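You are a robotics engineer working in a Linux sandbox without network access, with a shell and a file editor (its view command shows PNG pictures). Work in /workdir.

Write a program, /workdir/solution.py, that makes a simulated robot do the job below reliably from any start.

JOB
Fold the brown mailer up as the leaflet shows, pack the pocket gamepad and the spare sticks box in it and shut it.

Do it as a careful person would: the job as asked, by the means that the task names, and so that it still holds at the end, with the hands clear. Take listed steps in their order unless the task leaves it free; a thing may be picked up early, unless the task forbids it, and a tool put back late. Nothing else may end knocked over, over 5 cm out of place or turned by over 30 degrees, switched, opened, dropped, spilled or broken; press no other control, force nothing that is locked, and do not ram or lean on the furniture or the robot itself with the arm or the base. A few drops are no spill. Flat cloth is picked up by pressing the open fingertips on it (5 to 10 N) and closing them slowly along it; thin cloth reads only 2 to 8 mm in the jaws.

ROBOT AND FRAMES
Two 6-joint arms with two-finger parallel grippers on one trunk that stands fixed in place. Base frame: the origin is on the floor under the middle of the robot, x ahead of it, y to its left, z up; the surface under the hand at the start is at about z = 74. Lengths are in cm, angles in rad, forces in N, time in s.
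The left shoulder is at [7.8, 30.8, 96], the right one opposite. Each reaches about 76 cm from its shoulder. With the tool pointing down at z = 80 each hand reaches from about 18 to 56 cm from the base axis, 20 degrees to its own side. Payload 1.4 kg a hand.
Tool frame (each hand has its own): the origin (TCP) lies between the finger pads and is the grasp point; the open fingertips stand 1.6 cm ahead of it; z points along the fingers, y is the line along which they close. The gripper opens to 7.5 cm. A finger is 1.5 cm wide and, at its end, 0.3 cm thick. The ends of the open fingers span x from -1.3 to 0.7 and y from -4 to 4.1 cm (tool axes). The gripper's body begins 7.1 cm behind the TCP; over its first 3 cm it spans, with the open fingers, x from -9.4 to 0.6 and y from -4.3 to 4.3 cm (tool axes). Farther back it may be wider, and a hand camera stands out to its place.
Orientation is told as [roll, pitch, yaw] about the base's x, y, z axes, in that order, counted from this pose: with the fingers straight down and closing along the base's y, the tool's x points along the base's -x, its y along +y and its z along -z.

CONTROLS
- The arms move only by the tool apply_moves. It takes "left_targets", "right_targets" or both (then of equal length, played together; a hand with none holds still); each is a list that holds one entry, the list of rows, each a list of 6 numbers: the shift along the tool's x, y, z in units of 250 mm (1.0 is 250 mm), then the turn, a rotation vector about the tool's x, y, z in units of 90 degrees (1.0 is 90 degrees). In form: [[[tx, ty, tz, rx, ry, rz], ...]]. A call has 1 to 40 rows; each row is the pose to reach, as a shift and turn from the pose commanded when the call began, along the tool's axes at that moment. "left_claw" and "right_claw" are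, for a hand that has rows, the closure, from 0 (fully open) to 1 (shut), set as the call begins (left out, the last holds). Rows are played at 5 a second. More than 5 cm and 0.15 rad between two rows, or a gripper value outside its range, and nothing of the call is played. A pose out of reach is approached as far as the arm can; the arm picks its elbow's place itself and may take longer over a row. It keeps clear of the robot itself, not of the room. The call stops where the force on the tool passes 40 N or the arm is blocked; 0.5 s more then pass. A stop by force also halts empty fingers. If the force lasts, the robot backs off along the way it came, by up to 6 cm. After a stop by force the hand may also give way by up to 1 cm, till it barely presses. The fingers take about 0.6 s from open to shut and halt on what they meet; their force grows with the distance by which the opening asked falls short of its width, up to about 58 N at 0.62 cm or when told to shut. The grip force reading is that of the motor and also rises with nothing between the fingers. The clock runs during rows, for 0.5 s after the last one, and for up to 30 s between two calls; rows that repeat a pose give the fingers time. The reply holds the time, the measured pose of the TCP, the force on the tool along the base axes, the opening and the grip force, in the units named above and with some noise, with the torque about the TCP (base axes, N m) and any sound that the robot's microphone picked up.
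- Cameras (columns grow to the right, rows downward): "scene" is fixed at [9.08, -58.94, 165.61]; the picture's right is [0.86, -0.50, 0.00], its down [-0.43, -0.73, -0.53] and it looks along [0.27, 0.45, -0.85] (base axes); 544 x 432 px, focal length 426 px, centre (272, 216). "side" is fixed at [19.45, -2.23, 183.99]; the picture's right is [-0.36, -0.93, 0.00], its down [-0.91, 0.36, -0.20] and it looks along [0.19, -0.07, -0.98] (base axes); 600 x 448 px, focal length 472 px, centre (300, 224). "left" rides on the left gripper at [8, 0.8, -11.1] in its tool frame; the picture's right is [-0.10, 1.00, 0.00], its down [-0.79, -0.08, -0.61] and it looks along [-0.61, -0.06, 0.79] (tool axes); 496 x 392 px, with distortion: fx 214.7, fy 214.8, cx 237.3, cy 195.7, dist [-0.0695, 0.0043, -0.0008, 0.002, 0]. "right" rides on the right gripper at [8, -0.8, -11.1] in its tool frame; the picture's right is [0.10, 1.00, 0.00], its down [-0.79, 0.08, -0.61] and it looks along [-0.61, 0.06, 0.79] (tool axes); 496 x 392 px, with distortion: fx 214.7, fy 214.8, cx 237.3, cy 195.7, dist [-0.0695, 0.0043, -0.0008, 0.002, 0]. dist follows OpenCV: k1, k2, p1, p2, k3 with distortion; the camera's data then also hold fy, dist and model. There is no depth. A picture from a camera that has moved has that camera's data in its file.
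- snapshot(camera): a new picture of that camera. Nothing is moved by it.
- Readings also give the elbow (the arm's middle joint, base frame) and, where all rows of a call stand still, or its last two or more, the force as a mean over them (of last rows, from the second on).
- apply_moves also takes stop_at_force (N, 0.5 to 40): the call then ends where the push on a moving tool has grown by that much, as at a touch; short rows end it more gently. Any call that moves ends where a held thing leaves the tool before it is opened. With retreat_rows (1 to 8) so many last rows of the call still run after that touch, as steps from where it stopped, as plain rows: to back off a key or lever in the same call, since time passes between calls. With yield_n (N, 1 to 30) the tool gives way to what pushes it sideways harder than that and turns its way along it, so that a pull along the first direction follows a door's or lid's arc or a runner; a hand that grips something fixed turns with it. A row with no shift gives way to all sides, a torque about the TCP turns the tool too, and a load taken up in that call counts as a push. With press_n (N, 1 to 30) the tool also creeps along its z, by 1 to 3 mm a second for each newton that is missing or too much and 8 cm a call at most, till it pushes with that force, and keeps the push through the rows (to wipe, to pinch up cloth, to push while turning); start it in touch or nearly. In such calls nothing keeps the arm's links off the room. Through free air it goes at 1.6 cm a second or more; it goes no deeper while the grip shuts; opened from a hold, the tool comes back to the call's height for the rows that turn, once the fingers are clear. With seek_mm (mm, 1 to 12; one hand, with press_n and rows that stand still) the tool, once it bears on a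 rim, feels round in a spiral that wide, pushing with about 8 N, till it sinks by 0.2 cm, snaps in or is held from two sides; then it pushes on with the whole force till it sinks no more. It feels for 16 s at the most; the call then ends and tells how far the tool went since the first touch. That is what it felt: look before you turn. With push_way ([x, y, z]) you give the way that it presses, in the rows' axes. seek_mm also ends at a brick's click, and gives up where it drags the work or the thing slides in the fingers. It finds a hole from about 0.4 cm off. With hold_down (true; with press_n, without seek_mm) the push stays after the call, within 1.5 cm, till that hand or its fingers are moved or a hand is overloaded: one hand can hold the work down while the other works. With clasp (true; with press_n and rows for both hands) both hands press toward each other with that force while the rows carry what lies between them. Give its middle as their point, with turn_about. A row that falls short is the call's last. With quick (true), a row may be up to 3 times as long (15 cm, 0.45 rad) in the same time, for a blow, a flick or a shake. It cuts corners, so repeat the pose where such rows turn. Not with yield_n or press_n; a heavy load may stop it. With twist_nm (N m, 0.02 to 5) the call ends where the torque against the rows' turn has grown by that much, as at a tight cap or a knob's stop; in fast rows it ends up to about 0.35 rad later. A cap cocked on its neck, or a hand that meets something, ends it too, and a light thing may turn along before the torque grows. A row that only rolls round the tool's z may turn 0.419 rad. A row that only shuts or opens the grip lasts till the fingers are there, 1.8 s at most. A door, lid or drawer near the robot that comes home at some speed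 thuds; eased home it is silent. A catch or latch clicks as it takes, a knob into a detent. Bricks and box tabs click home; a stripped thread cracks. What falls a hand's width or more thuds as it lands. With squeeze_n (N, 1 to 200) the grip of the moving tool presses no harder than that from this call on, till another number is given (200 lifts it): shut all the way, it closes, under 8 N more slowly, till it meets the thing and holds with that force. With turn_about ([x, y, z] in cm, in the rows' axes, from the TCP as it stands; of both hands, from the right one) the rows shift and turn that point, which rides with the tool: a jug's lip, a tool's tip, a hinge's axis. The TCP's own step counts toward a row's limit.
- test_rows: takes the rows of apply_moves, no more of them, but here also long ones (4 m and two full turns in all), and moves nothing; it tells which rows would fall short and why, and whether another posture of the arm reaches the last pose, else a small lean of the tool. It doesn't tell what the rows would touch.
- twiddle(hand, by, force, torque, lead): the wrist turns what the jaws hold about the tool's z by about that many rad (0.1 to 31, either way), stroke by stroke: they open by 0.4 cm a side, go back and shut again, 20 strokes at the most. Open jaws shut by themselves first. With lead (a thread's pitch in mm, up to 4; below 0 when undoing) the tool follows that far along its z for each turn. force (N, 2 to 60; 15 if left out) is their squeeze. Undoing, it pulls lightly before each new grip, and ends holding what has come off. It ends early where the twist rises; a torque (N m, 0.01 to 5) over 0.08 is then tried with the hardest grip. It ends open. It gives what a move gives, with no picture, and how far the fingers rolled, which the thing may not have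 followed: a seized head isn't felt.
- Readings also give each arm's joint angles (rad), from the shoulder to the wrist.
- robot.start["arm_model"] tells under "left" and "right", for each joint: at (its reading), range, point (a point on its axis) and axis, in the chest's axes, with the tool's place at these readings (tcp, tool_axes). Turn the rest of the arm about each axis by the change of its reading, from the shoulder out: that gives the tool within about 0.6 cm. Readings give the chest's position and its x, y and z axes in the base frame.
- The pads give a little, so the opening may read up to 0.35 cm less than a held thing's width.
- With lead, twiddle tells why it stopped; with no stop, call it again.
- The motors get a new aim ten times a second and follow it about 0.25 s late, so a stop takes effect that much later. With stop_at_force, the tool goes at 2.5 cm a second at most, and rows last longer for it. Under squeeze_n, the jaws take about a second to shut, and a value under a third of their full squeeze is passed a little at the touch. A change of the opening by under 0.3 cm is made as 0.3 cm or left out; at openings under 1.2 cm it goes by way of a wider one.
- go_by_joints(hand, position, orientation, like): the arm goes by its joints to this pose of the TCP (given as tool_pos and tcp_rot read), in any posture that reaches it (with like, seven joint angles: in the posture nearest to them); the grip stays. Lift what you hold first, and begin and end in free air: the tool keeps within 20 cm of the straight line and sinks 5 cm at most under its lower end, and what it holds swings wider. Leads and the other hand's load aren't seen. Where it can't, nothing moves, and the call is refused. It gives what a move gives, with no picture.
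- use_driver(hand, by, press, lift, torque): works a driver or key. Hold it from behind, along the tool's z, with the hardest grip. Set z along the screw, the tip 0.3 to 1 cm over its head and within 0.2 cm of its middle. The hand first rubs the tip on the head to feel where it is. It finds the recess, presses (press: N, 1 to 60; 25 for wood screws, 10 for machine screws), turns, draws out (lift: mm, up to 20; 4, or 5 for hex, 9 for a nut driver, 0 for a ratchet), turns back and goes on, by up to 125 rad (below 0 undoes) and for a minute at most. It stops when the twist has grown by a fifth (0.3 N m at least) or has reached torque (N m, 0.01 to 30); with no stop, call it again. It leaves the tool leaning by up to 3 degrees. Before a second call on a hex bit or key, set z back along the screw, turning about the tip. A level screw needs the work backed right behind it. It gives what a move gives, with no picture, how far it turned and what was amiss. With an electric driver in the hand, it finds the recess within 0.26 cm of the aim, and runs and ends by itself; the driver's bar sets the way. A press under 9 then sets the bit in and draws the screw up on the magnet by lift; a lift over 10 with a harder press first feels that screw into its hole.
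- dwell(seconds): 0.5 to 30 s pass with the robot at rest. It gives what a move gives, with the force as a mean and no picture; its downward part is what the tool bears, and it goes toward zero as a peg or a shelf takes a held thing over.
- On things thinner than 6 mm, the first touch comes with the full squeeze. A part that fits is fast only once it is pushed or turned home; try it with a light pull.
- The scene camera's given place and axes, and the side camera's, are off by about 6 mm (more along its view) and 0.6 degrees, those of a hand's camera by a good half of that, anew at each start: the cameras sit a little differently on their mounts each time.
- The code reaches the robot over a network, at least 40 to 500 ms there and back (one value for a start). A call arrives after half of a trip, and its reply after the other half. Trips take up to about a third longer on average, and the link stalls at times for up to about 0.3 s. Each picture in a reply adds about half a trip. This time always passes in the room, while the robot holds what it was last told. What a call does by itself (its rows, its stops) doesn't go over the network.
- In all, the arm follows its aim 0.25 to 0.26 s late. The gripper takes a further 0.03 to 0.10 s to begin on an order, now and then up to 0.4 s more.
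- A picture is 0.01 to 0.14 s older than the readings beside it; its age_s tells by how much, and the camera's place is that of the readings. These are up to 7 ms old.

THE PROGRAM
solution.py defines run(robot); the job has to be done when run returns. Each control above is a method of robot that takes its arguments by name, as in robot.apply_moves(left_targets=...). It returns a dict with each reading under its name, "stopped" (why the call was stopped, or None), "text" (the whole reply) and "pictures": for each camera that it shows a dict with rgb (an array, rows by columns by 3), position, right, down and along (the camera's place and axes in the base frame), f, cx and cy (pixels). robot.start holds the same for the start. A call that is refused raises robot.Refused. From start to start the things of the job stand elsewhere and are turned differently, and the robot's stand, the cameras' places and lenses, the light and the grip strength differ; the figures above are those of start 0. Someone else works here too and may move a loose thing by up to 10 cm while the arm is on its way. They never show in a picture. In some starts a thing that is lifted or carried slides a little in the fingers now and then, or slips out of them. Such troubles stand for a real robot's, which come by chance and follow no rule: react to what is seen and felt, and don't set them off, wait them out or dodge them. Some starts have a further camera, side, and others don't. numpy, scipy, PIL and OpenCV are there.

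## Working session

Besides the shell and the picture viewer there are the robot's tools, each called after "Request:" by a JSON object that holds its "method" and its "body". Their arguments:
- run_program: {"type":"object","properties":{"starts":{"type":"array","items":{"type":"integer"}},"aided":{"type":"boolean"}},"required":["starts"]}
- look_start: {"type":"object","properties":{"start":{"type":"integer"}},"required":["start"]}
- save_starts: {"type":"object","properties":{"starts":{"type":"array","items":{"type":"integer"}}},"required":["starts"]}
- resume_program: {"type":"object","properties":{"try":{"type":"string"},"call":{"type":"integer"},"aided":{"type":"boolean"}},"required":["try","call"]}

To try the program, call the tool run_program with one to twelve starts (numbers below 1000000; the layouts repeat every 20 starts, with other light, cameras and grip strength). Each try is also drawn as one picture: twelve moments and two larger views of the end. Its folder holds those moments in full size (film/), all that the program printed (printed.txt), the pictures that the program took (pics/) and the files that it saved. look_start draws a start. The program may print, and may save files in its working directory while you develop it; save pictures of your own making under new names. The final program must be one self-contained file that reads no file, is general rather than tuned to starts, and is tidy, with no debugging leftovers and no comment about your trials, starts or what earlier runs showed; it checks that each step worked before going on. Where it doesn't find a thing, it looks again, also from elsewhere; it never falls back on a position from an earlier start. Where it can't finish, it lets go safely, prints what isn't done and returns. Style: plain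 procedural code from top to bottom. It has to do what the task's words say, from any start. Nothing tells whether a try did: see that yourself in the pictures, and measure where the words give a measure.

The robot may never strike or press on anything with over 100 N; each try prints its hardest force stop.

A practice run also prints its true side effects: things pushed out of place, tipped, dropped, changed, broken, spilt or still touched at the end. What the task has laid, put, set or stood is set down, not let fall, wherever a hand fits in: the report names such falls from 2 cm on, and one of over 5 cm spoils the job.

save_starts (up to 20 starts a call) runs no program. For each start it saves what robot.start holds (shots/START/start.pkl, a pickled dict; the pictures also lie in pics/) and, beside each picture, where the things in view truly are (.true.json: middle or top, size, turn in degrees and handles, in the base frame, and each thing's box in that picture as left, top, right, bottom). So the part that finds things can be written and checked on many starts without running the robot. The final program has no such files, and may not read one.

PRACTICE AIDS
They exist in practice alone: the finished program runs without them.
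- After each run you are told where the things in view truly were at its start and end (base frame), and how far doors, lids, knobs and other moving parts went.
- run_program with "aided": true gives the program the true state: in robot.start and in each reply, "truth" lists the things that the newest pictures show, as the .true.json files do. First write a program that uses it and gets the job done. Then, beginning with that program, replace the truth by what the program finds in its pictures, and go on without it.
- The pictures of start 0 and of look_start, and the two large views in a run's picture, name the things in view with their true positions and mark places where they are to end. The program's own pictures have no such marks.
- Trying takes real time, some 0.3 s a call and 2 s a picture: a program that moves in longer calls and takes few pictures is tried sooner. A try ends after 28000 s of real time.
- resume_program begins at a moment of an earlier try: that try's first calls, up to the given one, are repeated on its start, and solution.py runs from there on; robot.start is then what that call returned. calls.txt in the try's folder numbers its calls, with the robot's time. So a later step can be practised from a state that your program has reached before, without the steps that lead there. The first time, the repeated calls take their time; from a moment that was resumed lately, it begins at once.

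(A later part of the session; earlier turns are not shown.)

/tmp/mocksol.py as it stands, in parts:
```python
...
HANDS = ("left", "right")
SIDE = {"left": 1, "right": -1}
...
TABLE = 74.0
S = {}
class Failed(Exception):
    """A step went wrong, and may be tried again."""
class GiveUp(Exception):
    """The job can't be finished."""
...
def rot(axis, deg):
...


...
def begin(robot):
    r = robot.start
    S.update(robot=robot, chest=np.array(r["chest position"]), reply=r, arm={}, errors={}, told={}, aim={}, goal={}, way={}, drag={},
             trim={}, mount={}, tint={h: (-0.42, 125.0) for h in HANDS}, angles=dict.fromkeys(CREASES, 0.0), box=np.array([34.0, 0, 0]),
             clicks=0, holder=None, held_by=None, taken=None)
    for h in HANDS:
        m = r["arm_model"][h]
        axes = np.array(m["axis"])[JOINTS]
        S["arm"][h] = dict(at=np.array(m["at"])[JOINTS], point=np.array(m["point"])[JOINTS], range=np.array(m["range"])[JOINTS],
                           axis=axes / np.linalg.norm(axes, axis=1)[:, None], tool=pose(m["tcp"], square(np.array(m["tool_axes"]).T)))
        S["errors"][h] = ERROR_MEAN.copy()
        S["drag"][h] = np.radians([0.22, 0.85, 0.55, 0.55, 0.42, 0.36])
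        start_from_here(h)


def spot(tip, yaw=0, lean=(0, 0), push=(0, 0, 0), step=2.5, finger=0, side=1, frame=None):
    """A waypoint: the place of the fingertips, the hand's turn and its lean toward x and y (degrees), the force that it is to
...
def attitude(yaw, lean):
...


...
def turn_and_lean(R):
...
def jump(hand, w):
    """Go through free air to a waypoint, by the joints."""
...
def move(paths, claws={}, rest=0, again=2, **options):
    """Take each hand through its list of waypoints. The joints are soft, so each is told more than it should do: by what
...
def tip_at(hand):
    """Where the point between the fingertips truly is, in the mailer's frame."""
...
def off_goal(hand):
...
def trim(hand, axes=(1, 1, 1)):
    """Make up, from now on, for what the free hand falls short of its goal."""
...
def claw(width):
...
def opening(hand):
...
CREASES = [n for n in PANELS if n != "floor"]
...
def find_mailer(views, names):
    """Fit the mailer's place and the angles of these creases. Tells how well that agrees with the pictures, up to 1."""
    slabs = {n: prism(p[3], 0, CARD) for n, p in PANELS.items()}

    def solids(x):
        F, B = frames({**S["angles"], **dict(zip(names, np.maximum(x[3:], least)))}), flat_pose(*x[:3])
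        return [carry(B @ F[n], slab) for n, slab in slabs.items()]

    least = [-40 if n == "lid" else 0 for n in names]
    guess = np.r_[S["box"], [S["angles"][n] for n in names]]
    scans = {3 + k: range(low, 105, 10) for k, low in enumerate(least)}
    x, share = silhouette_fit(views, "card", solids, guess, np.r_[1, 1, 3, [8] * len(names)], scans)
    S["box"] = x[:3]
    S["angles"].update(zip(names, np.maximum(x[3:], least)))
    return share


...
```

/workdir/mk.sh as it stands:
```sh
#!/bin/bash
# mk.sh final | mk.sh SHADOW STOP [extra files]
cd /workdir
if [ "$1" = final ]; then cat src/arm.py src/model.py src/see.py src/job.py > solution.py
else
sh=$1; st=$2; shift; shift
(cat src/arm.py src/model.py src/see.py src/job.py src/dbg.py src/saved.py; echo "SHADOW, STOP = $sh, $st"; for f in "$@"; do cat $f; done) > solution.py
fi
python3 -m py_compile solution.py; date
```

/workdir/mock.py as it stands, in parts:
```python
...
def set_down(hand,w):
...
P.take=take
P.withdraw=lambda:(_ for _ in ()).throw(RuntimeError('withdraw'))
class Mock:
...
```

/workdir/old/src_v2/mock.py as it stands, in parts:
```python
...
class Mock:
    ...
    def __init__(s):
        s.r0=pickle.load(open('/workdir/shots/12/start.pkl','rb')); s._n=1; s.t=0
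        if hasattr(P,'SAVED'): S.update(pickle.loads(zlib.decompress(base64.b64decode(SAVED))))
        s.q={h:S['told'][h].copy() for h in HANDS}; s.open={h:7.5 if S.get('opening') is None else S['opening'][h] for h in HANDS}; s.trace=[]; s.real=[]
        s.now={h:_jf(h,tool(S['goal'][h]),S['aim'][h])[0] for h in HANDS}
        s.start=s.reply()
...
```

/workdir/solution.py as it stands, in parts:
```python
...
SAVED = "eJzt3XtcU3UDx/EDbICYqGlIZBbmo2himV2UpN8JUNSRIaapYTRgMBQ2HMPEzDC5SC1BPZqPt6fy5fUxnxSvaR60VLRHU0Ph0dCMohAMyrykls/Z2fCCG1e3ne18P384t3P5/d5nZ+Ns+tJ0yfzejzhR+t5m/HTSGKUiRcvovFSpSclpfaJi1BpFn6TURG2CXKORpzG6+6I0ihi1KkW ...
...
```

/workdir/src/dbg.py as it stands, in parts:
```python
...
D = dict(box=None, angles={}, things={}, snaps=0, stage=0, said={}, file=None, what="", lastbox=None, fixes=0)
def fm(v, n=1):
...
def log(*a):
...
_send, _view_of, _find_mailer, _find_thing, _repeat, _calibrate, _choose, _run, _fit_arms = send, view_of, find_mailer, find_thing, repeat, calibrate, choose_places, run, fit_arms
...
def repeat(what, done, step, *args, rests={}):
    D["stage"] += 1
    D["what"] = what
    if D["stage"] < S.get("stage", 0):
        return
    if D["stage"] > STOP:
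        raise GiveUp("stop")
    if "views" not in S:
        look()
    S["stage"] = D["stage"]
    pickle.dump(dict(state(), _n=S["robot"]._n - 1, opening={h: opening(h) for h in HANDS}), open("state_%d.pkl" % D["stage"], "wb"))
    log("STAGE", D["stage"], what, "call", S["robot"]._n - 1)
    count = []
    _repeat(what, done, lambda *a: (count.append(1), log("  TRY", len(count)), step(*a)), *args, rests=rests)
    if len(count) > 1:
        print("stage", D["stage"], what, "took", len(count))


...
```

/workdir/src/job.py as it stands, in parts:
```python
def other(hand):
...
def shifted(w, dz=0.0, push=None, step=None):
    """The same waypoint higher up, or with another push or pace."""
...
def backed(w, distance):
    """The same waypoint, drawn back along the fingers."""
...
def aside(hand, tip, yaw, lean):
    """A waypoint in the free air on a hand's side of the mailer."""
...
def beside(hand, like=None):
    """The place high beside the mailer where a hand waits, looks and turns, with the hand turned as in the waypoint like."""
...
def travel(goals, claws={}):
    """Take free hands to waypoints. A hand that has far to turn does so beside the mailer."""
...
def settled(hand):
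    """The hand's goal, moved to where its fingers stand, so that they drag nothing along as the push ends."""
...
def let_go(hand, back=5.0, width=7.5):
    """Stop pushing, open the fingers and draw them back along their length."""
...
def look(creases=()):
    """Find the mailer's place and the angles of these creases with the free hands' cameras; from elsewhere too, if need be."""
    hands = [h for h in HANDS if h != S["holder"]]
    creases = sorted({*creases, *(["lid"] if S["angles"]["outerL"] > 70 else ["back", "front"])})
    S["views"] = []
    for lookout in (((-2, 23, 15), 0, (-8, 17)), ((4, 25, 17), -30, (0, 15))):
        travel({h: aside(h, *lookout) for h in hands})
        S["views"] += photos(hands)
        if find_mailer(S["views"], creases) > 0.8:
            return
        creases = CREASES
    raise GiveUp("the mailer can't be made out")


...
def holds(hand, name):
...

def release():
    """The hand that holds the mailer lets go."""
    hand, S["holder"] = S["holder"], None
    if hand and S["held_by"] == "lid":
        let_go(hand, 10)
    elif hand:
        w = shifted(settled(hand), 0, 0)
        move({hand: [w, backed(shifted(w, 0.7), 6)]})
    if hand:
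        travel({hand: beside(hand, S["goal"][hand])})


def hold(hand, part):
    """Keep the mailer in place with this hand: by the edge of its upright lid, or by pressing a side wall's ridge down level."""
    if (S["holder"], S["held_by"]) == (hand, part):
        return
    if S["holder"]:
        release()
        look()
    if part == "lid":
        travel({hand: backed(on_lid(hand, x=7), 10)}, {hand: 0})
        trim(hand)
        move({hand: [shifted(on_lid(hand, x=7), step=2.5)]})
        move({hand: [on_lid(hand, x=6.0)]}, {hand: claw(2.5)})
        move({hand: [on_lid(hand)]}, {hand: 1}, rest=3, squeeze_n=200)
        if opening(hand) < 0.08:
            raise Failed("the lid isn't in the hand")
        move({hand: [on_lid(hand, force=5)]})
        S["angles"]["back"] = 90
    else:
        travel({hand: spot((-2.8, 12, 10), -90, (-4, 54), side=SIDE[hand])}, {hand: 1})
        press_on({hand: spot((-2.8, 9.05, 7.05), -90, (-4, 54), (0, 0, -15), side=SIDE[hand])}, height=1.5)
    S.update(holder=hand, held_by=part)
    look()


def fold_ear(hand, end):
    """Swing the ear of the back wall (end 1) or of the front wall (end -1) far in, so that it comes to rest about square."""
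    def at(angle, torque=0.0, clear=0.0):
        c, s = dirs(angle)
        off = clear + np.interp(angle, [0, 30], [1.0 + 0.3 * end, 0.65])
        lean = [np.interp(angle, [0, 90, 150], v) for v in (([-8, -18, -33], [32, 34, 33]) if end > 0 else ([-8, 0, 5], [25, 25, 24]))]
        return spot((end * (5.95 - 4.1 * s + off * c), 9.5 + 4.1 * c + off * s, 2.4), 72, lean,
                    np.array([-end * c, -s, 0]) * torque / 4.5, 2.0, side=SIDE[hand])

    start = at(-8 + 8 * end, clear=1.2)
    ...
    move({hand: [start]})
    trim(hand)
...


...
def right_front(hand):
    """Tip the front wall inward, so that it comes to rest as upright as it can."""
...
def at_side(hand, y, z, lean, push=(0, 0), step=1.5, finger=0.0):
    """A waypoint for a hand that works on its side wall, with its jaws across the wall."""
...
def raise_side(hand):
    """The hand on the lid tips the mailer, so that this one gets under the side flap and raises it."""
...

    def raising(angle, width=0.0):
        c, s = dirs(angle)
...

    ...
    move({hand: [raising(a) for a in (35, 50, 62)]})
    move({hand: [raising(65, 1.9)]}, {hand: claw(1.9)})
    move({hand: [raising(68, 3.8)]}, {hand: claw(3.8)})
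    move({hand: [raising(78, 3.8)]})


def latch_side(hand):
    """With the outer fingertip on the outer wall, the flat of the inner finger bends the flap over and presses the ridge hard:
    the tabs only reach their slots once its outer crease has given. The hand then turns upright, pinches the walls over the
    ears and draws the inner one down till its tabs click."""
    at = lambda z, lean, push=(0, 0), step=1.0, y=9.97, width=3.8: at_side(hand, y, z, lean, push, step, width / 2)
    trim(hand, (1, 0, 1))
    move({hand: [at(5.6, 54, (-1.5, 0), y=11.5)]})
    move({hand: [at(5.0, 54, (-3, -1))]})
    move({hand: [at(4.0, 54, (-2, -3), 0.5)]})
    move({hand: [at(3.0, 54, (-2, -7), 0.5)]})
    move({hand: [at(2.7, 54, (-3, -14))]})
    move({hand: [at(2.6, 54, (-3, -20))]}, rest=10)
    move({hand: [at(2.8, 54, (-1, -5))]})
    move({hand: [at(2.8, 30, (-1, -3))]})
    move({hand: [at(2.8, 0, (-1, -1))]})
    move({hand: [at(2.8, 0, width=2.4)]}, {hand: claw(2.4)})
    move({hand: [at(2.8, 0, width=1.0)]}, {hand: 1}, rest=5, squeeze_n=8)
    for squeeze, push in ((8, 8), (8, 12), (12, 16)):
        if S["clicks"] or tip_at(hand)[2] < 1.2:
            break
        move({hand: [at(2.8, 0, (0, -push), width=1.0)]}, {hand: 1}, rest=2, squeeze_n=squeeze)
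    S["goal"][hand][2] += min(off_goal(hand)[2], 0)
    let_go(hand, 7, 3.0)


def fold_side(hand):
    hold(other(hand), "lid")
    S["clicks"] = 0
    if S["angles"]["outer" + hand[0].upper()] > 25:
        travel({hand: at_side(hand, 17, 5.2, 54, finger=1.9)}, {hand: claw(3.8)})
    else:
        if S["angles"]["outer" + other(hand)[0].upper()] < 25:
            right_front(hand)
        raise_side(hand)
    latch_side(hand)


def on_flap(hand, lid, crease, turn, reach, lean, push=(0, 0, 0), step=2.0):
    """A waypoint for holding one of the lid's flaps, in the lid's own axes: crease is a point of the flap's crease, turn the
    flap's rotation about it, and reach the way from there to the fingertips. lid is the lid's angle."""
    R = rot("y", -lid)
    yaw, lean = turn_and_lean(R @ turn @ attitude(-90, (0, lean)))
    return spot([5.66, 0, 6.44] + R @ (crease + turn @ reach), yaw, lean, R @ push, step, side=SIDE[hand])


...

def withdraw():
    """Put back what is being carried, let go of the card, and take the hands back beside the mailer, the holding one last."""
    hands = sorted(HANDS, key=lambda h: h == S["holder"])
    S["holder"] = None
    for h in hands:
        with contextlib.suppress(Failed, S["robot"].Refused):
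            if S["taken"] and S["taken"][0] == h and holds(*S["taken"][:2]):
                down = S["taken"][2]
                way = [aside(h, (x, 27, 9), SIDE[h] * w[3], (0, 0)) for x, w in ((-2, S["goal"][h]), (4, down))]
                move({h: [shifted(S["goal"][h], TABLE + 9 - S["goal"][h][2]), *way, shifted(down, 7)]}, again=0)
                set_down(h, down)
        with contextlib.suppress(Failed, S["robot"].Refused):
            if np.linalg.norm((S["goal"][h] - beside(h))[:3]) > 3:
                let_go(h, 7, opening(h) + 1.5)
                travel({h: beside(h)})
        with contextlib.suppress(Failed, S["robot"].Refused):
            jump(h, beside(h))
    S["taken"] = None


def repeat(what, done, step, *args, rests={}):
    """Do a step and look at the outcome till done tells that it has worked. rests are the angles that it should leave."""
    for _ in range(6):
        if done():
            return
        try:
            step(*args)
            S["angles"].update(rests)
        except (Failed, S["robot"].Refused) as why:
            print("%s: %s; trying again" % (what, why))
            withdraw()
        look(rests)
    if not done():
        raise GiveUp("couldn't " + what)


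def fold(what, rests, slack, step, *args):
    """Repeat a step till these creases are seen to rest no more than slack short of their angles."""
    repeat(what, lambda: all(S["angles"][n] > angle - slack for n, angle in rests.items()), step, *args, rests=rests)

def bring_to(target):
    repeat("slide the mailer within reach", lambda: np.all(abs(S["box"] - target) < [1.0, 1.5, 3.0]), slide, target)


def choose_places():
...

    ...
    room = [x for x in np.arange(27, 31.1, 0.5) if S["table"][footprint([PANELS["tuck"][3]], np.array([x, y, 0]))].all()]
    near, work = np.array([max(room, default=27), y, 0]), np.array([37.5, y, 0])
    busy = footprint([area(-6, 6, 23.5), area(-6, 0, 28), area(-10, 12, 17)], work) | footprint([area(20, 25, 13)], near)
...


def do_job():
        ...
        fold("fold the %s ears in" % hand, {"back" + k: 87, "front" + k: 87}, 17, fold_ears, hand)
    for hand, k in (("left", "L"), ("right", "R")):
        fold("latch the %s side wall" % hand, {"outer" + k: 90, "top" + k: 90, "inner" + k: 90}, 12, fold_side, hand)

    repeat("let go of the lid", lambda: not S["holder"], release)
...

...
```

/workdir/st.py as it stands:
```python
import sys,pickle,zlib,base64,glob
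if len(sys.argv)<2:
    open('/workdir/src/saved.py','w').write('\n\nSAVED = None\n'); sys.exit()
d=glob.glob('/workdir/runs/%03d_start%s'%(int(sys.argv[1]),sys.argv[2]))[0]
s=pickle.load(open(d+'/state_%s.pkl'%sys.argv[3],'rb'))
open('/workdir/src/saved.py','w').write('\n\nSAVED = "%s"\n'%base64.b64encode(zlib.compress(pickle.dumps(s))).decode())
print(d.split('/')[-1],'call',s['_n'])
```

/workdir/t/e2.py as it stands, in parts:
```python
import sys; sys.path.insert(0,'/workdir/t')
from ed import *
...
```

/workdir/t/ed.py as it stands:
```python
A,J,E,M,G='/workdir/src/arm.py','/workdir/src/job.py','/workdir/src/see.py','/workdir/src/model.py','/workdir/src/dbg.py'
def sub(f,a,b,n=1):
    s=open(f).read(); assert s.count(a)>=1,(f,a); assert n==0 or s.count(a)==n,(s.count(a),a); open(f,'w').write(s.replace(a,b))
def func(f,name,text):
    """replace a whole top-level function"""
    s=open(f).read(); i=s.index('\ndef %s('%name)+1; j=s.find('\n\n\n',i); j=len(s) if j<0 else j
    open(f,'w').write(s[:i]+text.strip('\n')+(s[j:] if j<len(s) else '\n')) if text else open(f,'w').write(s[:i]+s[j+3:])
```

Request:
{"method": "resume_program", "body": {"try": "065_start16", "call": 230, "aided": true}}

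```text
start 16: the program ran to its end; ended at 393 s after 14 calls; force stops 0; side effects: pk mailer lid is still touched; pk mailer right dust is still touched; picture: runs/066_start16/film.png
truly, at the start (base frame, cm): brown mailer middle [42.1, 11.4, 74.1], turned -109.0 degrees; pocket gamepad middle [57.1, 39.0, 74.8], turned -34.0 degrees; brown mailer inside top [42.5, 11.3, 74.3], turned -109.0 degrees; spare sticks box middle [58.4, -20.0, 75.0], turned -87.0 degrees; battery cell middle [56.3, -39.4, 74.9], turned -90.0 degrees; battery cell middle [60.3, -39.4, 74.9], turned -90.0 degrees; brown mailer left front ear middle [37.9, 25.6, 74.1], turned to -0.0 degrees (shut 90.0, open 0.0); inner parts tray middle [61.5, -39.4, 74.4], turned -90.0 degrees; lower shell middle [58.1, -57.0, 75.8], turned -90.0 degrees; speaker middle [63.7, -39.4, 74.9], turned -90.0 degrees; brown mailer right inner wall middle [35.5, -7.4, 74.1], turned to 0.0 degrees (shut 90.0, open 0.0); brown mailer left inner wall middle [48.7, 30.2, 74.1], turned to 0.0 degrees (shut 90.0, open 0.0); brown mailer left wall top middle [47.6, 27.0, 74.1], turned to 0.0 degrees (shut 90.0, open 0.0); rumble motor middle [67.1, -42.0, 75.4], turned -90.0 degrees; brown mailer left outer wall middle [46.4, 23.7, 74.1], turned to -0.0 degrees (shut 90.0, open 0.0); rumble motor middle [67.1, -36.8, 75.4], turned -90.0 degrees
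truly, at the end (base frame, cm): brown mailer middle [36.2, 3.4, 74.2], turned -92.0 degrees; pocket gamepad middle [57.1, 39.0, 74.8], turned -34.0 degrees; brown mailer inside top [36.6, 3.4, 74.3], turned -92.0 degrees; spare sticks box middle [58.4, -20.0, 75.0], turned -87.0 degrees; brown mailer right lid wing middle [41.5, -7.8, 86.0], turned to -0.2 degrees (shut 90.0, open 0.0); brown mailer lid middle [41.7, 3.3, 85.9], turned to 0.8 degrees (shut 90.0, open 0.0); brown mailer right back ear middle [39.1, -6.3, 77.2], turned to 87.5 degrees (shut 90.0, open 0.0); brown mailer tuck flap middle [41.6, 3.3, 94.2], turned to -0.5 degrees (shut 90.0, open 0.0); brown mailer back wall middle [41.8, 3.3, 77.3], turned to 90.0 degrees (shut 90.0, open 0.0); brown mailer right front ear middle [32.4, -6.3, 77.4], turned to 83.2 degrees (shut 90.0, open 0.0); brown mailer right outer wall middle [35.8, -9.6, 74.2], turned to 0.7 degrees (shut 90.0, open 0.0); brown mailer left lid wing middle [42.0, 14.3, 86.0], turned to 0.3 degrees (shut 90.0, open 0.0); brown mailer right wall top middle [35.7, -13.1, 74.2], turned to 0.7 degrees (shut 90.0, open 0.0); brown mailer front wall middle [30.2, 3.6, 77.3], turned to 83.3 degrees (shut 90.0, open 0.0); brown mailer left wall top middle [36.4, 12.9, 80.6], turned to 69.6 degrees (shut 90.0, open 0.0); brown mailer right inner wall middle [35.6, -16.5, 74.3], turned to 0.5 degrees (shut 90.0, open 0.0)
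truly, parts that move: brown mailer left front ear turns from 90 (shut) to 0 (open) degrees: -0 at the start, -0 to 92.1 on the way, 89.5 at the end; brown mailer right inner wall turns from 90 (shut) to 0 (open) degrees: 0 at the start, 0 to 0.5 on the way, 0.5 at the end; brown mailer left inner wall turns from 90 (shut) to 0 (open) degrees: 0 at the start, -0.1 to 110.9 on the way, 107.8 at the end; brown mailer left wall top turns from 90 (shut) to 0 (open) degrees: 0 at the start, 0 to 91.4 on the way, 69.6 at the end; brown mailer left outer wall turns from 90 (shut) to 0 (open) degrees: -0 at the start, -0 to 90.5 on the way, 89.8 at the end; brown mailer right lid wing turns from 90 (shut) to 0 (open) degrees: 0.1 at the start, -0.7 to 0.1 on the way, -0.2 at the end; brown mailer lid turns from 90 (shut) to 0 (open) degrees: 2.1 at the start, -0.8 to 2.1 on the way, 0.8 at the end; brown mailer right back ear turns from 90 (shut) to 0 (open) degrees: 87.5 at the start, 87.5 to 87.5 on the way, 87.5 at the end
The mailer is folded, packed and shut.
```

```bash
cd /workdir; cat runs/066_start16/log.txt | cut -c1-200
```

```text
2 378 do_job:1523<run:1322 BOX(36.1,3.4,-2.0,0.0) err(-0.1,0.1,1.4) GAM(57.1,39.0,74.8,-34.0,0.0) STI(58.4,-20.0,75.0,-87.0,0.0) back=90 backL=90 backR=88 front=84 frontL=90 innerL=85 outerL=90 topL=8
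3 380 do_job:1524<run:1322  innerL=104 topL=71 | l(-3.8,9.9,2.8) off(-0.5,-0.0,-0.0) F(1,-1,1) w1.29 
4 381 do_job:1525<run:1322  innerL=111 | l(-3.7,9.6,2.8) off(0.0,0.0,0.0) F(-0,1,-0) w0.85 stopped in row 4 (left hand): the held thing left the tool; the commanded pose is now the measured one
5 383 do_job:1525<run:1322   | l(-3.8,10.0,2.8) off(-0.5,0.1,0.0) F(-1,-2,4) w0.85 r(5.4,-7.3,11.3) off(-0.1,-0.1,-0.2) F(2,-2,13) w0.23 
6 384 do_job:1529<run:1322  topL=69 | l(-3.8,10.0,2.8) off(-0.5,0.0,-0.0) F(0,1,9) w0.85 
7 386 do_job:1529<run:1322   | l(-3.8,9.9,2.8) off(-0.5,-0.1,-0.0) F(1,-0,15) w0.85 
8 387 do_job:1529<run:1322   | l(-3.9,9.9,2.7) off(-0.6,-0.0,-0.1) F(-1,1,20) w0.85 
9 388 let_go:726<do_job:1531  frontR=83 innerL=108 | l(-3.7,9.9,2.5) off(0.1,0.0,-0.2) F(2,-0,-1) w1.24 
10 389 let_go:727<do_job:1531   | l(-3.5,9.6,2.9) off(0.3,-0.3,0.1) F(1,1,-1) w3.04 
11 390 let_go:728<do_job:1531   | l(-5.8,10.0,9.6) off(0.1,0.1,0.2) F(1,1,-2) w3.04 
12 392 travel:702<look:766   | l(-1.4,23.1,14.9) off(-0.2,0.1,-0.1) F(-4,-2,-1) w3.04 
  LOOK [0] share 0.60 box (37.0,2.5,-3.2) err (0.77,-0.94,-1.20) back=91/90 front=71/83 FIXBOX FIXinnerL FIXouterL FIXtopL FIXfront
END 392.9
```

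```bash
cd /workdir; cat > t/x3.py <<'EOF'


def do_job():
    hand = "left"
    S["clicks"] = 0
    at = lambda z, lean, push=(0, 0), step=1.0, y=9.97, width=3.2: at_side(hand, y, z, lean, push, step, width / 2)
    move({hand: [at(2.8, 0, width=0.9)]}, {hand: 1}, rest=3, squeeze_n=200)
    for squeeze, push in ((4, 0), (4, 4), (4, 7), (4, 10), (8, 13)):
        if S["clicks"] or tip_at(hand)[2] < 1.2:
            break
        move({hand: [at(2.8, 0, (0, -push), width=0.9)]}, {hand: 1}, rest=2, squeeze_n=squeeze)
    move({hand: [at(2.4, 0, (-1, -2), width=1.5)]}, {hand: claw(1.5)}, squeeze_n=200)
    move({hand: [at(2.6, 0, (-1, 0))]}, {hand: claw(3.2)})
    move({hand: [at(3.0, 25, (-1, 0))]})
    move({hand: [at(3.4, 54, (-1, -2))]})
    move({hand: [at(3.3, 54, (-2, -8))]})
    move({hand: [at(3.3, 54, (-2, -15))]}, rest=2)
    move({hand: [at(3.3, 54, (0, -2))]})
    let_go(hand, 7, 3.5)
    look()
EOF
./mk.sh 1 13 t/x3.py
```

```text
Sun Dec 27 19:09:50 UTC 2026
```

Request:
{"method": "resume_program", "body": {"try": "065_start16", "call": 230, "aided": true}}

```text
start 16: the program ran to its end; ended at 398 s after 18 calls; force stops 0; side effects: pk mailer lid is still touched; pk mailer right dust is still touched; picture: runs/067_start16/film.png
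truly, at the start (base frame, cm): brown mailer middle [42.1, 11.4, 74.1], turned -109.0 degrees; pocket gamepad middle [57.1, 39.0, 74.8], turned -34.0 degrees; brown mailer inside top [42.5, 11.3, 74.3], turned -109.0 degrees; spare sticks box middle [58.4, -20.0, 75.0], turned -87.0 degrees; battery cell middle [56.3, -39.4, 74.9], turned -90.0 degrees; battery cell middle [60.3, -39.4, 74.9], turned -90.0 degrees; brown mailer left front ear middle [37.9, 25.6, 74.1], turned to -0.0 degrees (shut 90.0, open 0.0); inner parts tray middle [61.5, -39.4, 74.4], turned -90.0 degrees; lower shell middle [58.1, -57.0, 75.8], turned -90.0 degrees; speaker middle [63.7, -39.4, 74.9], turned -90.0 degrees; brown mailer right inner wall middle [35.5, -7.4, 74.1], turned to 0.0 degrees (shut 90.0, open 0.0); brown mailer left inner wall middle [48.7, 30.2, 74.1], turned to 0.0 degrees (shut 90.0, open 0.0); brown mailer left wall top middle [47.6, 27.0, 74.1], turned to 0.0 degrees (shut 90.0, open 0.0); rumble motor middle [67.1, -42.0, 75.4], turned -90.0 degrees; brown mailer left outer wall middle [46.4, 23.7, 74.1], turned to -0.0 degrees (shut 90.0, open 0.0); rumble motor middle [67.1, -36.8, 75.4], turned -90.0 degrees
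truly, at the end (base frame, cm): brown mailer middle [36.1, 3.5, 74.2], turned -91.0 degrees; pocket gamepad middle [57.1, 39.0, 74.8], turned -34.0 degrees; brown mailer inside top [36.5, 3.5, 74.3], turned -91.0 degrees; spare sticks box middle [58.4, -20.0, 75.0], turned -87.0 degrees; brown mailer right lid wing middle [41.4, -7.7, 86.0], turned to 0.0 degrees (shut 90.0, open 0.0); brown mailer lid middle [41.7, 3.4, 86.0], turned to 1.2 degrees (shut 90.0, open 0.0); brown mailer right back ear middle [39.0, -6.2, 77.2], turned to 87.4 degrees (shut 90.0, open 0.0); brown mailer tuck flap middle [41.5, 3.3, 94.2], turned to -0.5 degrees (shut 90.0, open 0.0); brown mailer back wall middle [41.8, 3.4, 77.3], turned to 89.9 degrees (shut 90.0, open 0.0); brown mailer right front ear middle [32.6, -6.2, 77.3], turned to 83.2 degrees (shut 90.0, open 0.0); brown mailer right outer wall middle [35.8, -9.5, 74.2], turned to 0.9 degrees (shut 90.0, open 0.0); brown mailer left lid wing middle [41.9, 14.4, 86.0], turned to 0.3 degrees (shut 90.0, open 0.0); brown mailer right wall top middle [35.7, -13.0, 74.2], turned to 0.7 degrees (shut 90.0, open 0.0); brown mailer front wall middle [30.3, 3.6, 77.3], turned to 87.9 degrees (shut 90.0, open 0.0); brown mailer left wall top middle [36.3, 13.0, 80.5], turned to 80.6 degrees (shut 90.0, open 0.0); brown mailer right inner wall middle [35.6, -16.4, 74.4], turned to 0.5 degrees (shut 90.0, open 0.0)
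truly, parts that move: brown mailer left front ear turns from 90 (shut) to 0 (open) degrees: -0 at the start, -0 to 89.5 on the way, 89.5 at the end; brown mailer right inner wall turns from 90 (shut) to 0 (open) degrees: 0 at the start, 0 to 0.5 on the way, 0.5 at the end; brown mailer left inner wall turns from 90 (shut) to 0 (open) degrees: 0 at the start, 0 to 105.9 on the way, 98.7 at the end; brown mailer left wall top turns from 90 (shut) to 0 (open) degrees: 0 at the start, 0 to 90 on the way, 80.6 at the end; brown mailer left outer wall turns from 90 (shut) to 0 (open) degrees: -0 at the start, -0 to 89.8 on the way, 89.6 at the end; brown mailer right lid wing turns from 90 (shut) to 0 (open) degrees: -0.2 at the start, -0.2 to 0.1 on the way, 0 at the end; brown mailer lid turns from 90 (shut) to 0 (open) degrees: 1.1 at the start, 0.2 to 2.9 on the way, 1.2 at the end; brown mailer front wall turns from 90 (shut) to 0 (open) degrees: 84.3 at the start, 84 to 87.9 on the way, 87.9 at the end
The mailer is folded, packed and shut.
```

```bash
cd /workdir; cat runs/067_start16/log.txt | cut -c1-260
```

```text
2 379 do_job:1523<run:1322 BOX(36.0,3.4,-2.0,0.0) err(-0.0,0.1,1.4) GAM(57.1,39.0,74.8,-34.0,0.0) STI(58.4,-20.0,75.0,-87.0,0.0) back=88 backR=88 front=84 frontL=90 frontR=83 innerL=106 lid=3 outerL=90 topL=74 | l(-3.9,10.0,2.8) off(-0.6,0.1,0.0) F(-1,0,-1) w0
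3 380 do_job:1527<run:1322   | l(-3.9,10.0,2.8) off(-0.6,0.1,0.0) F(-1,1,0) w0.94 
4 381 do_job:1527<run:1322  front=87 innerL=100 topL=80 | l(-3.9,10.0,2.7) off(-0.6,0.0,-0.1) F(-3,1,9) w0.94 heard: click, click 
5 382 do_job:1528<run:1322   | l(-3.7,10.0,2.1) off(-0.4,-0.0,-0.3) F(-2,3,1) w1.56 
6 383 do_job:1529<run:1322   | l(-3.4,10.0,2.5) off(-0.1,0.0,-0.1) F(-1,3,-1) w3.17 
7 385 do_job:1530<run:1322  back=90 | l(-3.4,10.1,2.9) off(-0.1,0.2,-0.1) F(1,0,2) w3.17 
8 387 do_job:1531<run:1322  lid=1 | l(-3.5,9.9,2.8) off(-0.2,-0.0,-0.6) F(-3,-2,4) w3.45 
9 388 do_job:1532<run:1322   | l(-3.6,9.9,2.8) off(-0.3,-0.1,-0.5) F(1,2,14) w3.45 
10 389 do_job:1533<run:1322   | l(-3.8,9.7,2.8) off(-0.5,-0.3,-0.5) F(1,1,22) w3.45 
11 390 do_job:1534<run:1322   | l(-3.6,9.9,2.9) off(-0.3,-0.0,-0.4) F(-1,-4,-2) w3.45 
12 392 let_go:726<do_job:1535   | l(-3.7,10.0,2.8) off(-0.2,0.0,-0.5) F(1,-1,-1) w3.77 
13 393 let_go:727<do_job:1535   | l(-3.6,10.0,2.9) off(-0.1,0.1,-0.4) F(-1,-0,0) w3.52 
14 394 let_go:728<do_job:1535 BOX(36.3,3.9,-1.0,2.0) err(-0.3,-0.4,0.4)  | l(-3.9,11.7,6.7) off(0.0,0.0,0.0) F(-0,0,0) w3.47 stopped in row 2 (left hand): the held thing left the tool; the commanded pose is now the measured one
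15 395 let_go:728<do_job:1535 BOX(36.1,3.5,-1.0,0.0) err(-0.1,-0.0,0.4)  | l(-4.0,15.7,7.6) off(0.1,0.1,0.2) F(-2,-2,-1) w3.47 r(5.3,-7.2,11.3) off(-0.2,-0.0,-0.2) F(3,-1,16) w0.23 
16 397 travel:702<look:766   | l(-1.3,23.1,15.1) off(-0.0,0.1,0.1) F(-2,-1,-2) w3.47 
  LOOK [0] share 0.59 box (37.1,2.3,-3.2) err (0.99,-1.16,-2.20) back=91/90 front=70/88 FIXBOX FIXinnerL FIXouterL FIXtopL FIXfront
END 397.8
```

```bash
cd /workdir; cp -r src old/src_v4; cat > t/e3.py <<'EOF'
import sys; sys.path.insert(0,'/workdir/t')
from ed import *
sub(J,'''    move({hand: [raising(65, 1.9)]}, {hand: claw(1.9)})
    move({hand: [raising(68, 3.8)]}, {hand: claw(3.8)})
    move({hand: [raising(78, 3.8)]})
''','''    move({hand: [raising(65, 1.6)]}, {hand: claw(1.6)})
    move({hand: [raising(68, 3.2), raising(78, 3.2)]}, {hand: claw(3.2)})
''')
func(J,'latch_side','''
def latch_side(hand):
    """With the outer fingertip on the outer wall, the flat of the inner finger bends the flap over and presses the ridge hard:
    the tabs only drop into their slots once its outer crease has given. The hand then turns upright, pinches the walls over
    the ears and, with a light grip, draws the inner one down till its tabs click."""
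    def at(z, lean, push=(0, 0), width=3.2, y=9.97, step=1.0):
        return at_side(hand, y, z, lean, push, step, width / 2)

    trim(hand, (1, 0, 1))
    move({hand: [at(5.7, 54, (-1.5, 0), y=11.5), at(5.0, 54, (-3, -2), step=0.5)]})
    move({hand: [at(4.3, 54, (-2, -5), step=0.4)]})
    if S["pressed"] != hand:
        move({hand: [at(3.7, 54, (-2, -9), step=0.3), at(3.3, 54, (-2, -20))]}, rest=10)
        S["pressed"] = hand
        move({hand: [at(3.3, 40, (-2, -12))]})
    move({hand: [at(3.3, 25, (-1, -5)), at(2.9, 12, (-1, -2)), at(2.8, 0, (-1, -1))]})
    move({hand: [at(2.8, 0, width=2.0)]}, {hand: claw(2.0)})
    S["clicks"] = 0
    move({hand: [at(2.8, 0, width=0.9)]}, {hand: 1}, rest=3, squeeze_n=200)
    for squeeze, push in ((4, 0), (4, 4), (4, 7), (4, 10), (8, 13)):
        if not S["clicks"] and tip_at(hand)[2] > 1.2:
            move({hand: [at(2.8, 0, (0, -push), 0.9)]}, {hand: 1}, rest=2, squeeze_n=squeeze)
    S["goal"][hand][2] += min(off_goal(hand)[2], 0)
    let_go(hand, 7, 3.0)
''')
func(J,'fold_side','''
def fold_side(hand):
    outer = S["angles"]["outer" + hand[0].upper()]
    if outer > 78:
        return hold(hand, "ridge")  # the wall stands, but its tabs aren't right home
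    hold(other(hand), "lid")
    if outer > 25:
        travel({hand: at_side(hand, 17, 4.0, 54, finger=1.6)}, {hand: claw(3.2)})
        move({hand: [at_side(hand, 13, 4.2, 54, finger=1.6)]})
    else:
        if S["angles"]["outer" + other(hand)[0].upper()] < 25:
            right_front(hand)
        raise_side(hand)
    latch_side(hand)


def latched(hand):
    return S["angles"]["outer" + hand[0].upper()] > 78 and (S["clicks"] or (S["holder"], S["held_by"]) == (hand, "ridge"))
''')
func(J,'on_lid','''
def on_lid(hand, lift=0.0, force=0.0, tilt=0.0):
    """A waypoint for holding the edge of the lid, which leans back by tilt."""
    R = rot("y", tilt)
    yaw, lean = turn_and_lean(R @ attitude(-90, (-1, 55 + 5 * lift)))
    return spot(R @ (0, 7.8 + lift, 11.5 + 1.5 * lift) + (5.5, 0, 0), yaw, lean, R @ (0, 0, -force), 1.0, side=SIDE[hand])
''')
func(J,'release','''
def release():
    """The hand that holds the mailer lets go."""
    hand, S["holder"] = S["holder"], None
    if hand:
        w = shifted(settled(hand), 0, 0)
        move({hand: [w]})
        if S["held_by"] == "lid":
            let_go(hand, 10)
        else:
            move({hand: [backed(shifted(w, 0.7), 6)]})
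        travel({hand: beside(hand, S["goal"][hand])})
''')
sub(J,'''        travel({hand: backed(on_lid(hand, x=7), 10)}, {hand: 0})
        trim(hand)
        move({hand: [shifted(on_lid(hand, x=7), step=2.5)]})
        move({hand: [on_lid(hand, x=6.0)]}, {hand: claw(2.5)})
        move({hand: [on_lid(hand)]}, {hand: 1}, rest=3, squeeze_n=200)
        if opening(hand) < 0.08:
            raise Failed("the lid isn't in the hand")
        move({hand: [on_lid(hand, force=5)]})
''','''        tilt = np.clip(90 - S["angles"]["back"] - S["angles"]["lid"] / 2, 0, 12)
        travel({hand: backed(on_lid(hand, tilt=tilt), 10)}, {hand: 0})
        move({hand: [shifted(on_lid(hand, tilt=tilt), step=2.5)]})
        trim(hand)
        move({hand: [on_lid(hand, tilt=tilt)]}, {hand: claw(2.0)})
        move({hand: [on_lid(hand, tilt=tilt)]}, {hand: 1}, rest=3, squeeze_n=200)
        if opening(hand) < 0.08:
            raise Failed("the lid isn't in the hand")
        move({hand: [on_lid(hand, 0, 5, tilt), shifted(on_lid(hand, 0, 5), step=0.5)]})
''')
sub(J,'''    creases = sorted({*creases, *(["lid"] if S["angles"]["outerL"] > 70 else ["back", "front"])})
''','''    bent = [n for n in CREASES if S["angles"][n] or n in creases]
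    creases = sorted({*creases, *(["lid"] if S["angles"]["outerL"] > 70 else {"back", "front"} & set(bent))})
''')
sub(J,'        creases = CREASES\n','        creases = sorted({*creases, *bent})\n')
sub(E,'np.maximum(x[3:], least)','np.clip(x[3:], least, most)',2)
sub(E,'''    least = [-40 if n == "lid" else 0 for n in names]
''','''    least = [-40 if n == "lid" else 0 for n in names]
    most = [{"oute": 90, "wing": 125}.get(n[:4], 100) for n in names]
''')
sub(A,'clicks=0, holder=None','clicks=0, pressed=None, place=None, holder=None')
func(J,'withdraw','''
def withdraw():
    """Put back what is being carried, let go of the card, and take the hands back beside the mailer, the holding one last."""
    for h in sorted(HANDS, key=lambda h: h == S["holder"]):
        with contextlib.suppress(Failed, S["robot"].Refused):
            if S["taken"] and S["taken"][0] == h and holds(*S["taken"][:2]):
                down = S["taken"][2]
                way = [aside(h, (x, 27, 9), SIDE[h] * w[3], (0, 0)) for x, w in ((-2, S["goal"][h]), (4, down))]
                move({h: [shifted(S["goal"][h], TABLE + 9 - S["goal"][h][2]), *way, shifted(down, 7)]}, again=0)
                set_down(h, down)
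        with contextlib.suppress(Failed, S["robot"].Refused):
            if h == S["holder"]:
                release()
            elif np.linalg.norm((S["goal"][h] - beside(h))[:3]) > 3:
                let_go(h, 7, opening(h) + 1.5)
                travel({h: beside(h)})
        with contextlib.suppress(Failed, S["robot"].Refused):
            jump(h, beside(h))
    S["taken"] = None
''')
func(J,'repeat','''
def repeat(what, done, step, *args, rests={}):
    """Do a step and look at the outcome till done tells that it has worked. rests are the angles that it should leave."""
    for _ in range(6):
        if done():
            return
        if S["place"] is not None and np.any(abs(S["box"] - S["place"]) > [1.7, 3.0, 6.0]):
            bring_to(S["place"])
        try:
            step(*args)
            S["angles"].update(rests)
        except (Failed, S["robot"].Refused) as why:
            print("%s: %s; trying again" % (what, why))
            withdraw()
        look(rests)
    if not done():
        raise GiveUp("couldn't " + what)
''')
func(J,'bring_to','''
def bring_to(place):
    """Bring the mailer to (x, y, yaw); from now on it is brought back there whenever it has strayed."""
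    S["place"] = None
    repeat("bring the mailer within reach", lambda: np.all(abs(S["box"] - place) < [0.9, 1.6, 3.2]),
           slide if S["angles"]["back"] < 60 else drag, place)
    S["place"] = place
''')
sub(J,'''def fold_ear(hand, end):''','''def drag(target):
    """Take the mailer by its upright lid and draw it to (x, y, yaw)."""
    hand = S["holder"] or "left"
    hold(hand, "lid")
    move({hand: [on_lid(hand), on_lid(hand, 0.5)]})
    S["box"] = target
    move({hand: [on_lid(hand, 0.5), on_lid(hand)]})
    release()


def fold_ear(hand, end):''')
sub(J,'''        fold("latch the %s side wall" % hand, {"outer" + k: 90, "top" + k: 90, "inner" + k: 90}, 12, fold_side, hand)
''','''        S["clicks"] = 0
        repeat("latch the %s side wall" % hand, lambda: latched(hand), fold_side, hand, rests={n + k: 90 for n in ("outer", "top", "inner")})
''')
sub(J,'''    for hand, k in (("left", "L"), ("right", "R")):
        fold("fold the lid's''','''    S["place"] = None
    for hand, k in (("left", "L"), ("right", "R")):
        fold("fold the lid's''')
sub(J,'np.array([37.5, y, 0])','np.array([38.0, y, 0])')
sub(G,'''def repeat(what, done, step, *args, rests={}):
    D["stage"] += 1
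''','''def repeat(what, done, step, *args, rests={}):
    if D.get("depth"):
        log("  NESTED", what, fm(S["box"]))
        print("stage", D["stage"], "re-placed")
        return _repeat(what, done, step, *args, rests=rests)
    D["stage"] += 1
''')
sub(G,'''    _repeat(what, done, lambda *a: (count.append(1), log("  TRY", len(count)), step(*a)), *args, rests=rests)
''','''    D["depth"] = 1
    _repeat(what, done, lambda *a: (count.append(1), log("  TRY", len(count)), step(*a)), *args, rests=rests)
    D["depth"] = 0
''')
sub(G,'''    S.update(pickle.loads(zlib.decompress(base64.b64decode(SAVED))))
''','''    S.update(pressed=None, place=None)
    S.update(pickle.loads(zlib.decompress(base64.b64decode(SAVED))))
''')
EOF
python3 t/e3.py; python3 mock.py 16; W=36.6,4,-4 python3 mock.py 3;  W=39.5,-4,4 python3 mock.py 7
```

```text
set gamepad [ 57.1  39.  -34. ] -> [ 39.2   5.7 -90. ]
set sticks box [ 58.4 -20.  -87. ] -> [39.2  4.3 90. ]
layout 16 mock: time 643 calls 280
  NEAR set_down:838<put_in:880 left card 0.4 j6 tuck
  NEAR set_down:842<put_in:880 left card 0.4 j6 tuck
  NEAR set_down:843<put_in:880 left card 0.6 j6 tuck
set gamepad [52.  27.9  0. ] -> [ 37.8   4.6 -94. ]
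set sticks box [ 52.6 -31.2 -73. ] -> [37.7  3.2 86. ]
layout 3 mock: time 642 calls 280
  NEAR latch_side:1140<fold_side:1166 right trunk 0.0 camr
  NEAR latch_side:1142<fold_side:1166 right trunk 1.2 camr
  NEAR latch_side:1149<fold_side:1166 right trunk 0.3 camr
  NEAR set_down:836<put_in:880 left card 0.7 j6 tuck
  NEAR set_down:838<put_in:880 left card 0.3 j6 tuck
  NEAR set_down:842<put_in:880 left card 0.3 j6 tuck
  NEAR set_down:843<put_in:880 left card 0.5 j6 tuck
  NEAR travel:703<release:1032<shut_lid:1243 right card 0.6 plate tuck
set gamepad [ 39.   28.8 -94. ] -> [ 43.5  34.5 -94. ]
set sticks box [  42.5  -26.8 -122. ] -> [ 42.5 -28.5  58. ]
set gamepad [ 43.5  34.5 -94. ] -> [ 40.6  -3.2 -86. ]
set sticks box [ 42.5 -28.5  58. ] -> [40.7 -4.6 94. ]
layout 7 mock: time 682 calls 302
  NEAR fold_ear:1083<fold_ears:1091 right sticks box 0.6 f2-1
  NEAR fold_ear:1084<fold_ears:1091 right sticks box 0.7 f2-1
  NEAR raise_side:1119<fold_side:1165 right sticks box 0.0 f0-1
  NEAR raise_side:1121<fold_side:1165 right sticks box 0.0 f0+1
  NEAR set_down:836<put_in:880 right card 0.6 j6 tuck
  NEAR set_down:838<put_in:880 right card 0.2 j6 tuck
  NEAR set_down:842<put_in:880 right card 0.2 j6 tuck
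  NEAR set_down:843<put_in:880 right card 0.4 j6 tuck
  NEAR travel:703<release:1032<shut_lid:1243 right card 0.5 plate tuck
```

```bash
cd /workdir; cat > t/e4.py <<'EOF'
import sys; sys.path.insert(0,'/workdir/t')
from ed import *
sub(J,'''                release()
            elif np.linalg.norm''','''                release()
        with contextlib.suppress(Failed, S["robot"].Refused):
            if np.linalg.norm''')
EOF
python3 t/e4.py; python3 st.py; ./mk.sh 1 99; cp -r src old/src_v5
```

```text
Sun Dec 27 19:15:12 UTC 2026
```

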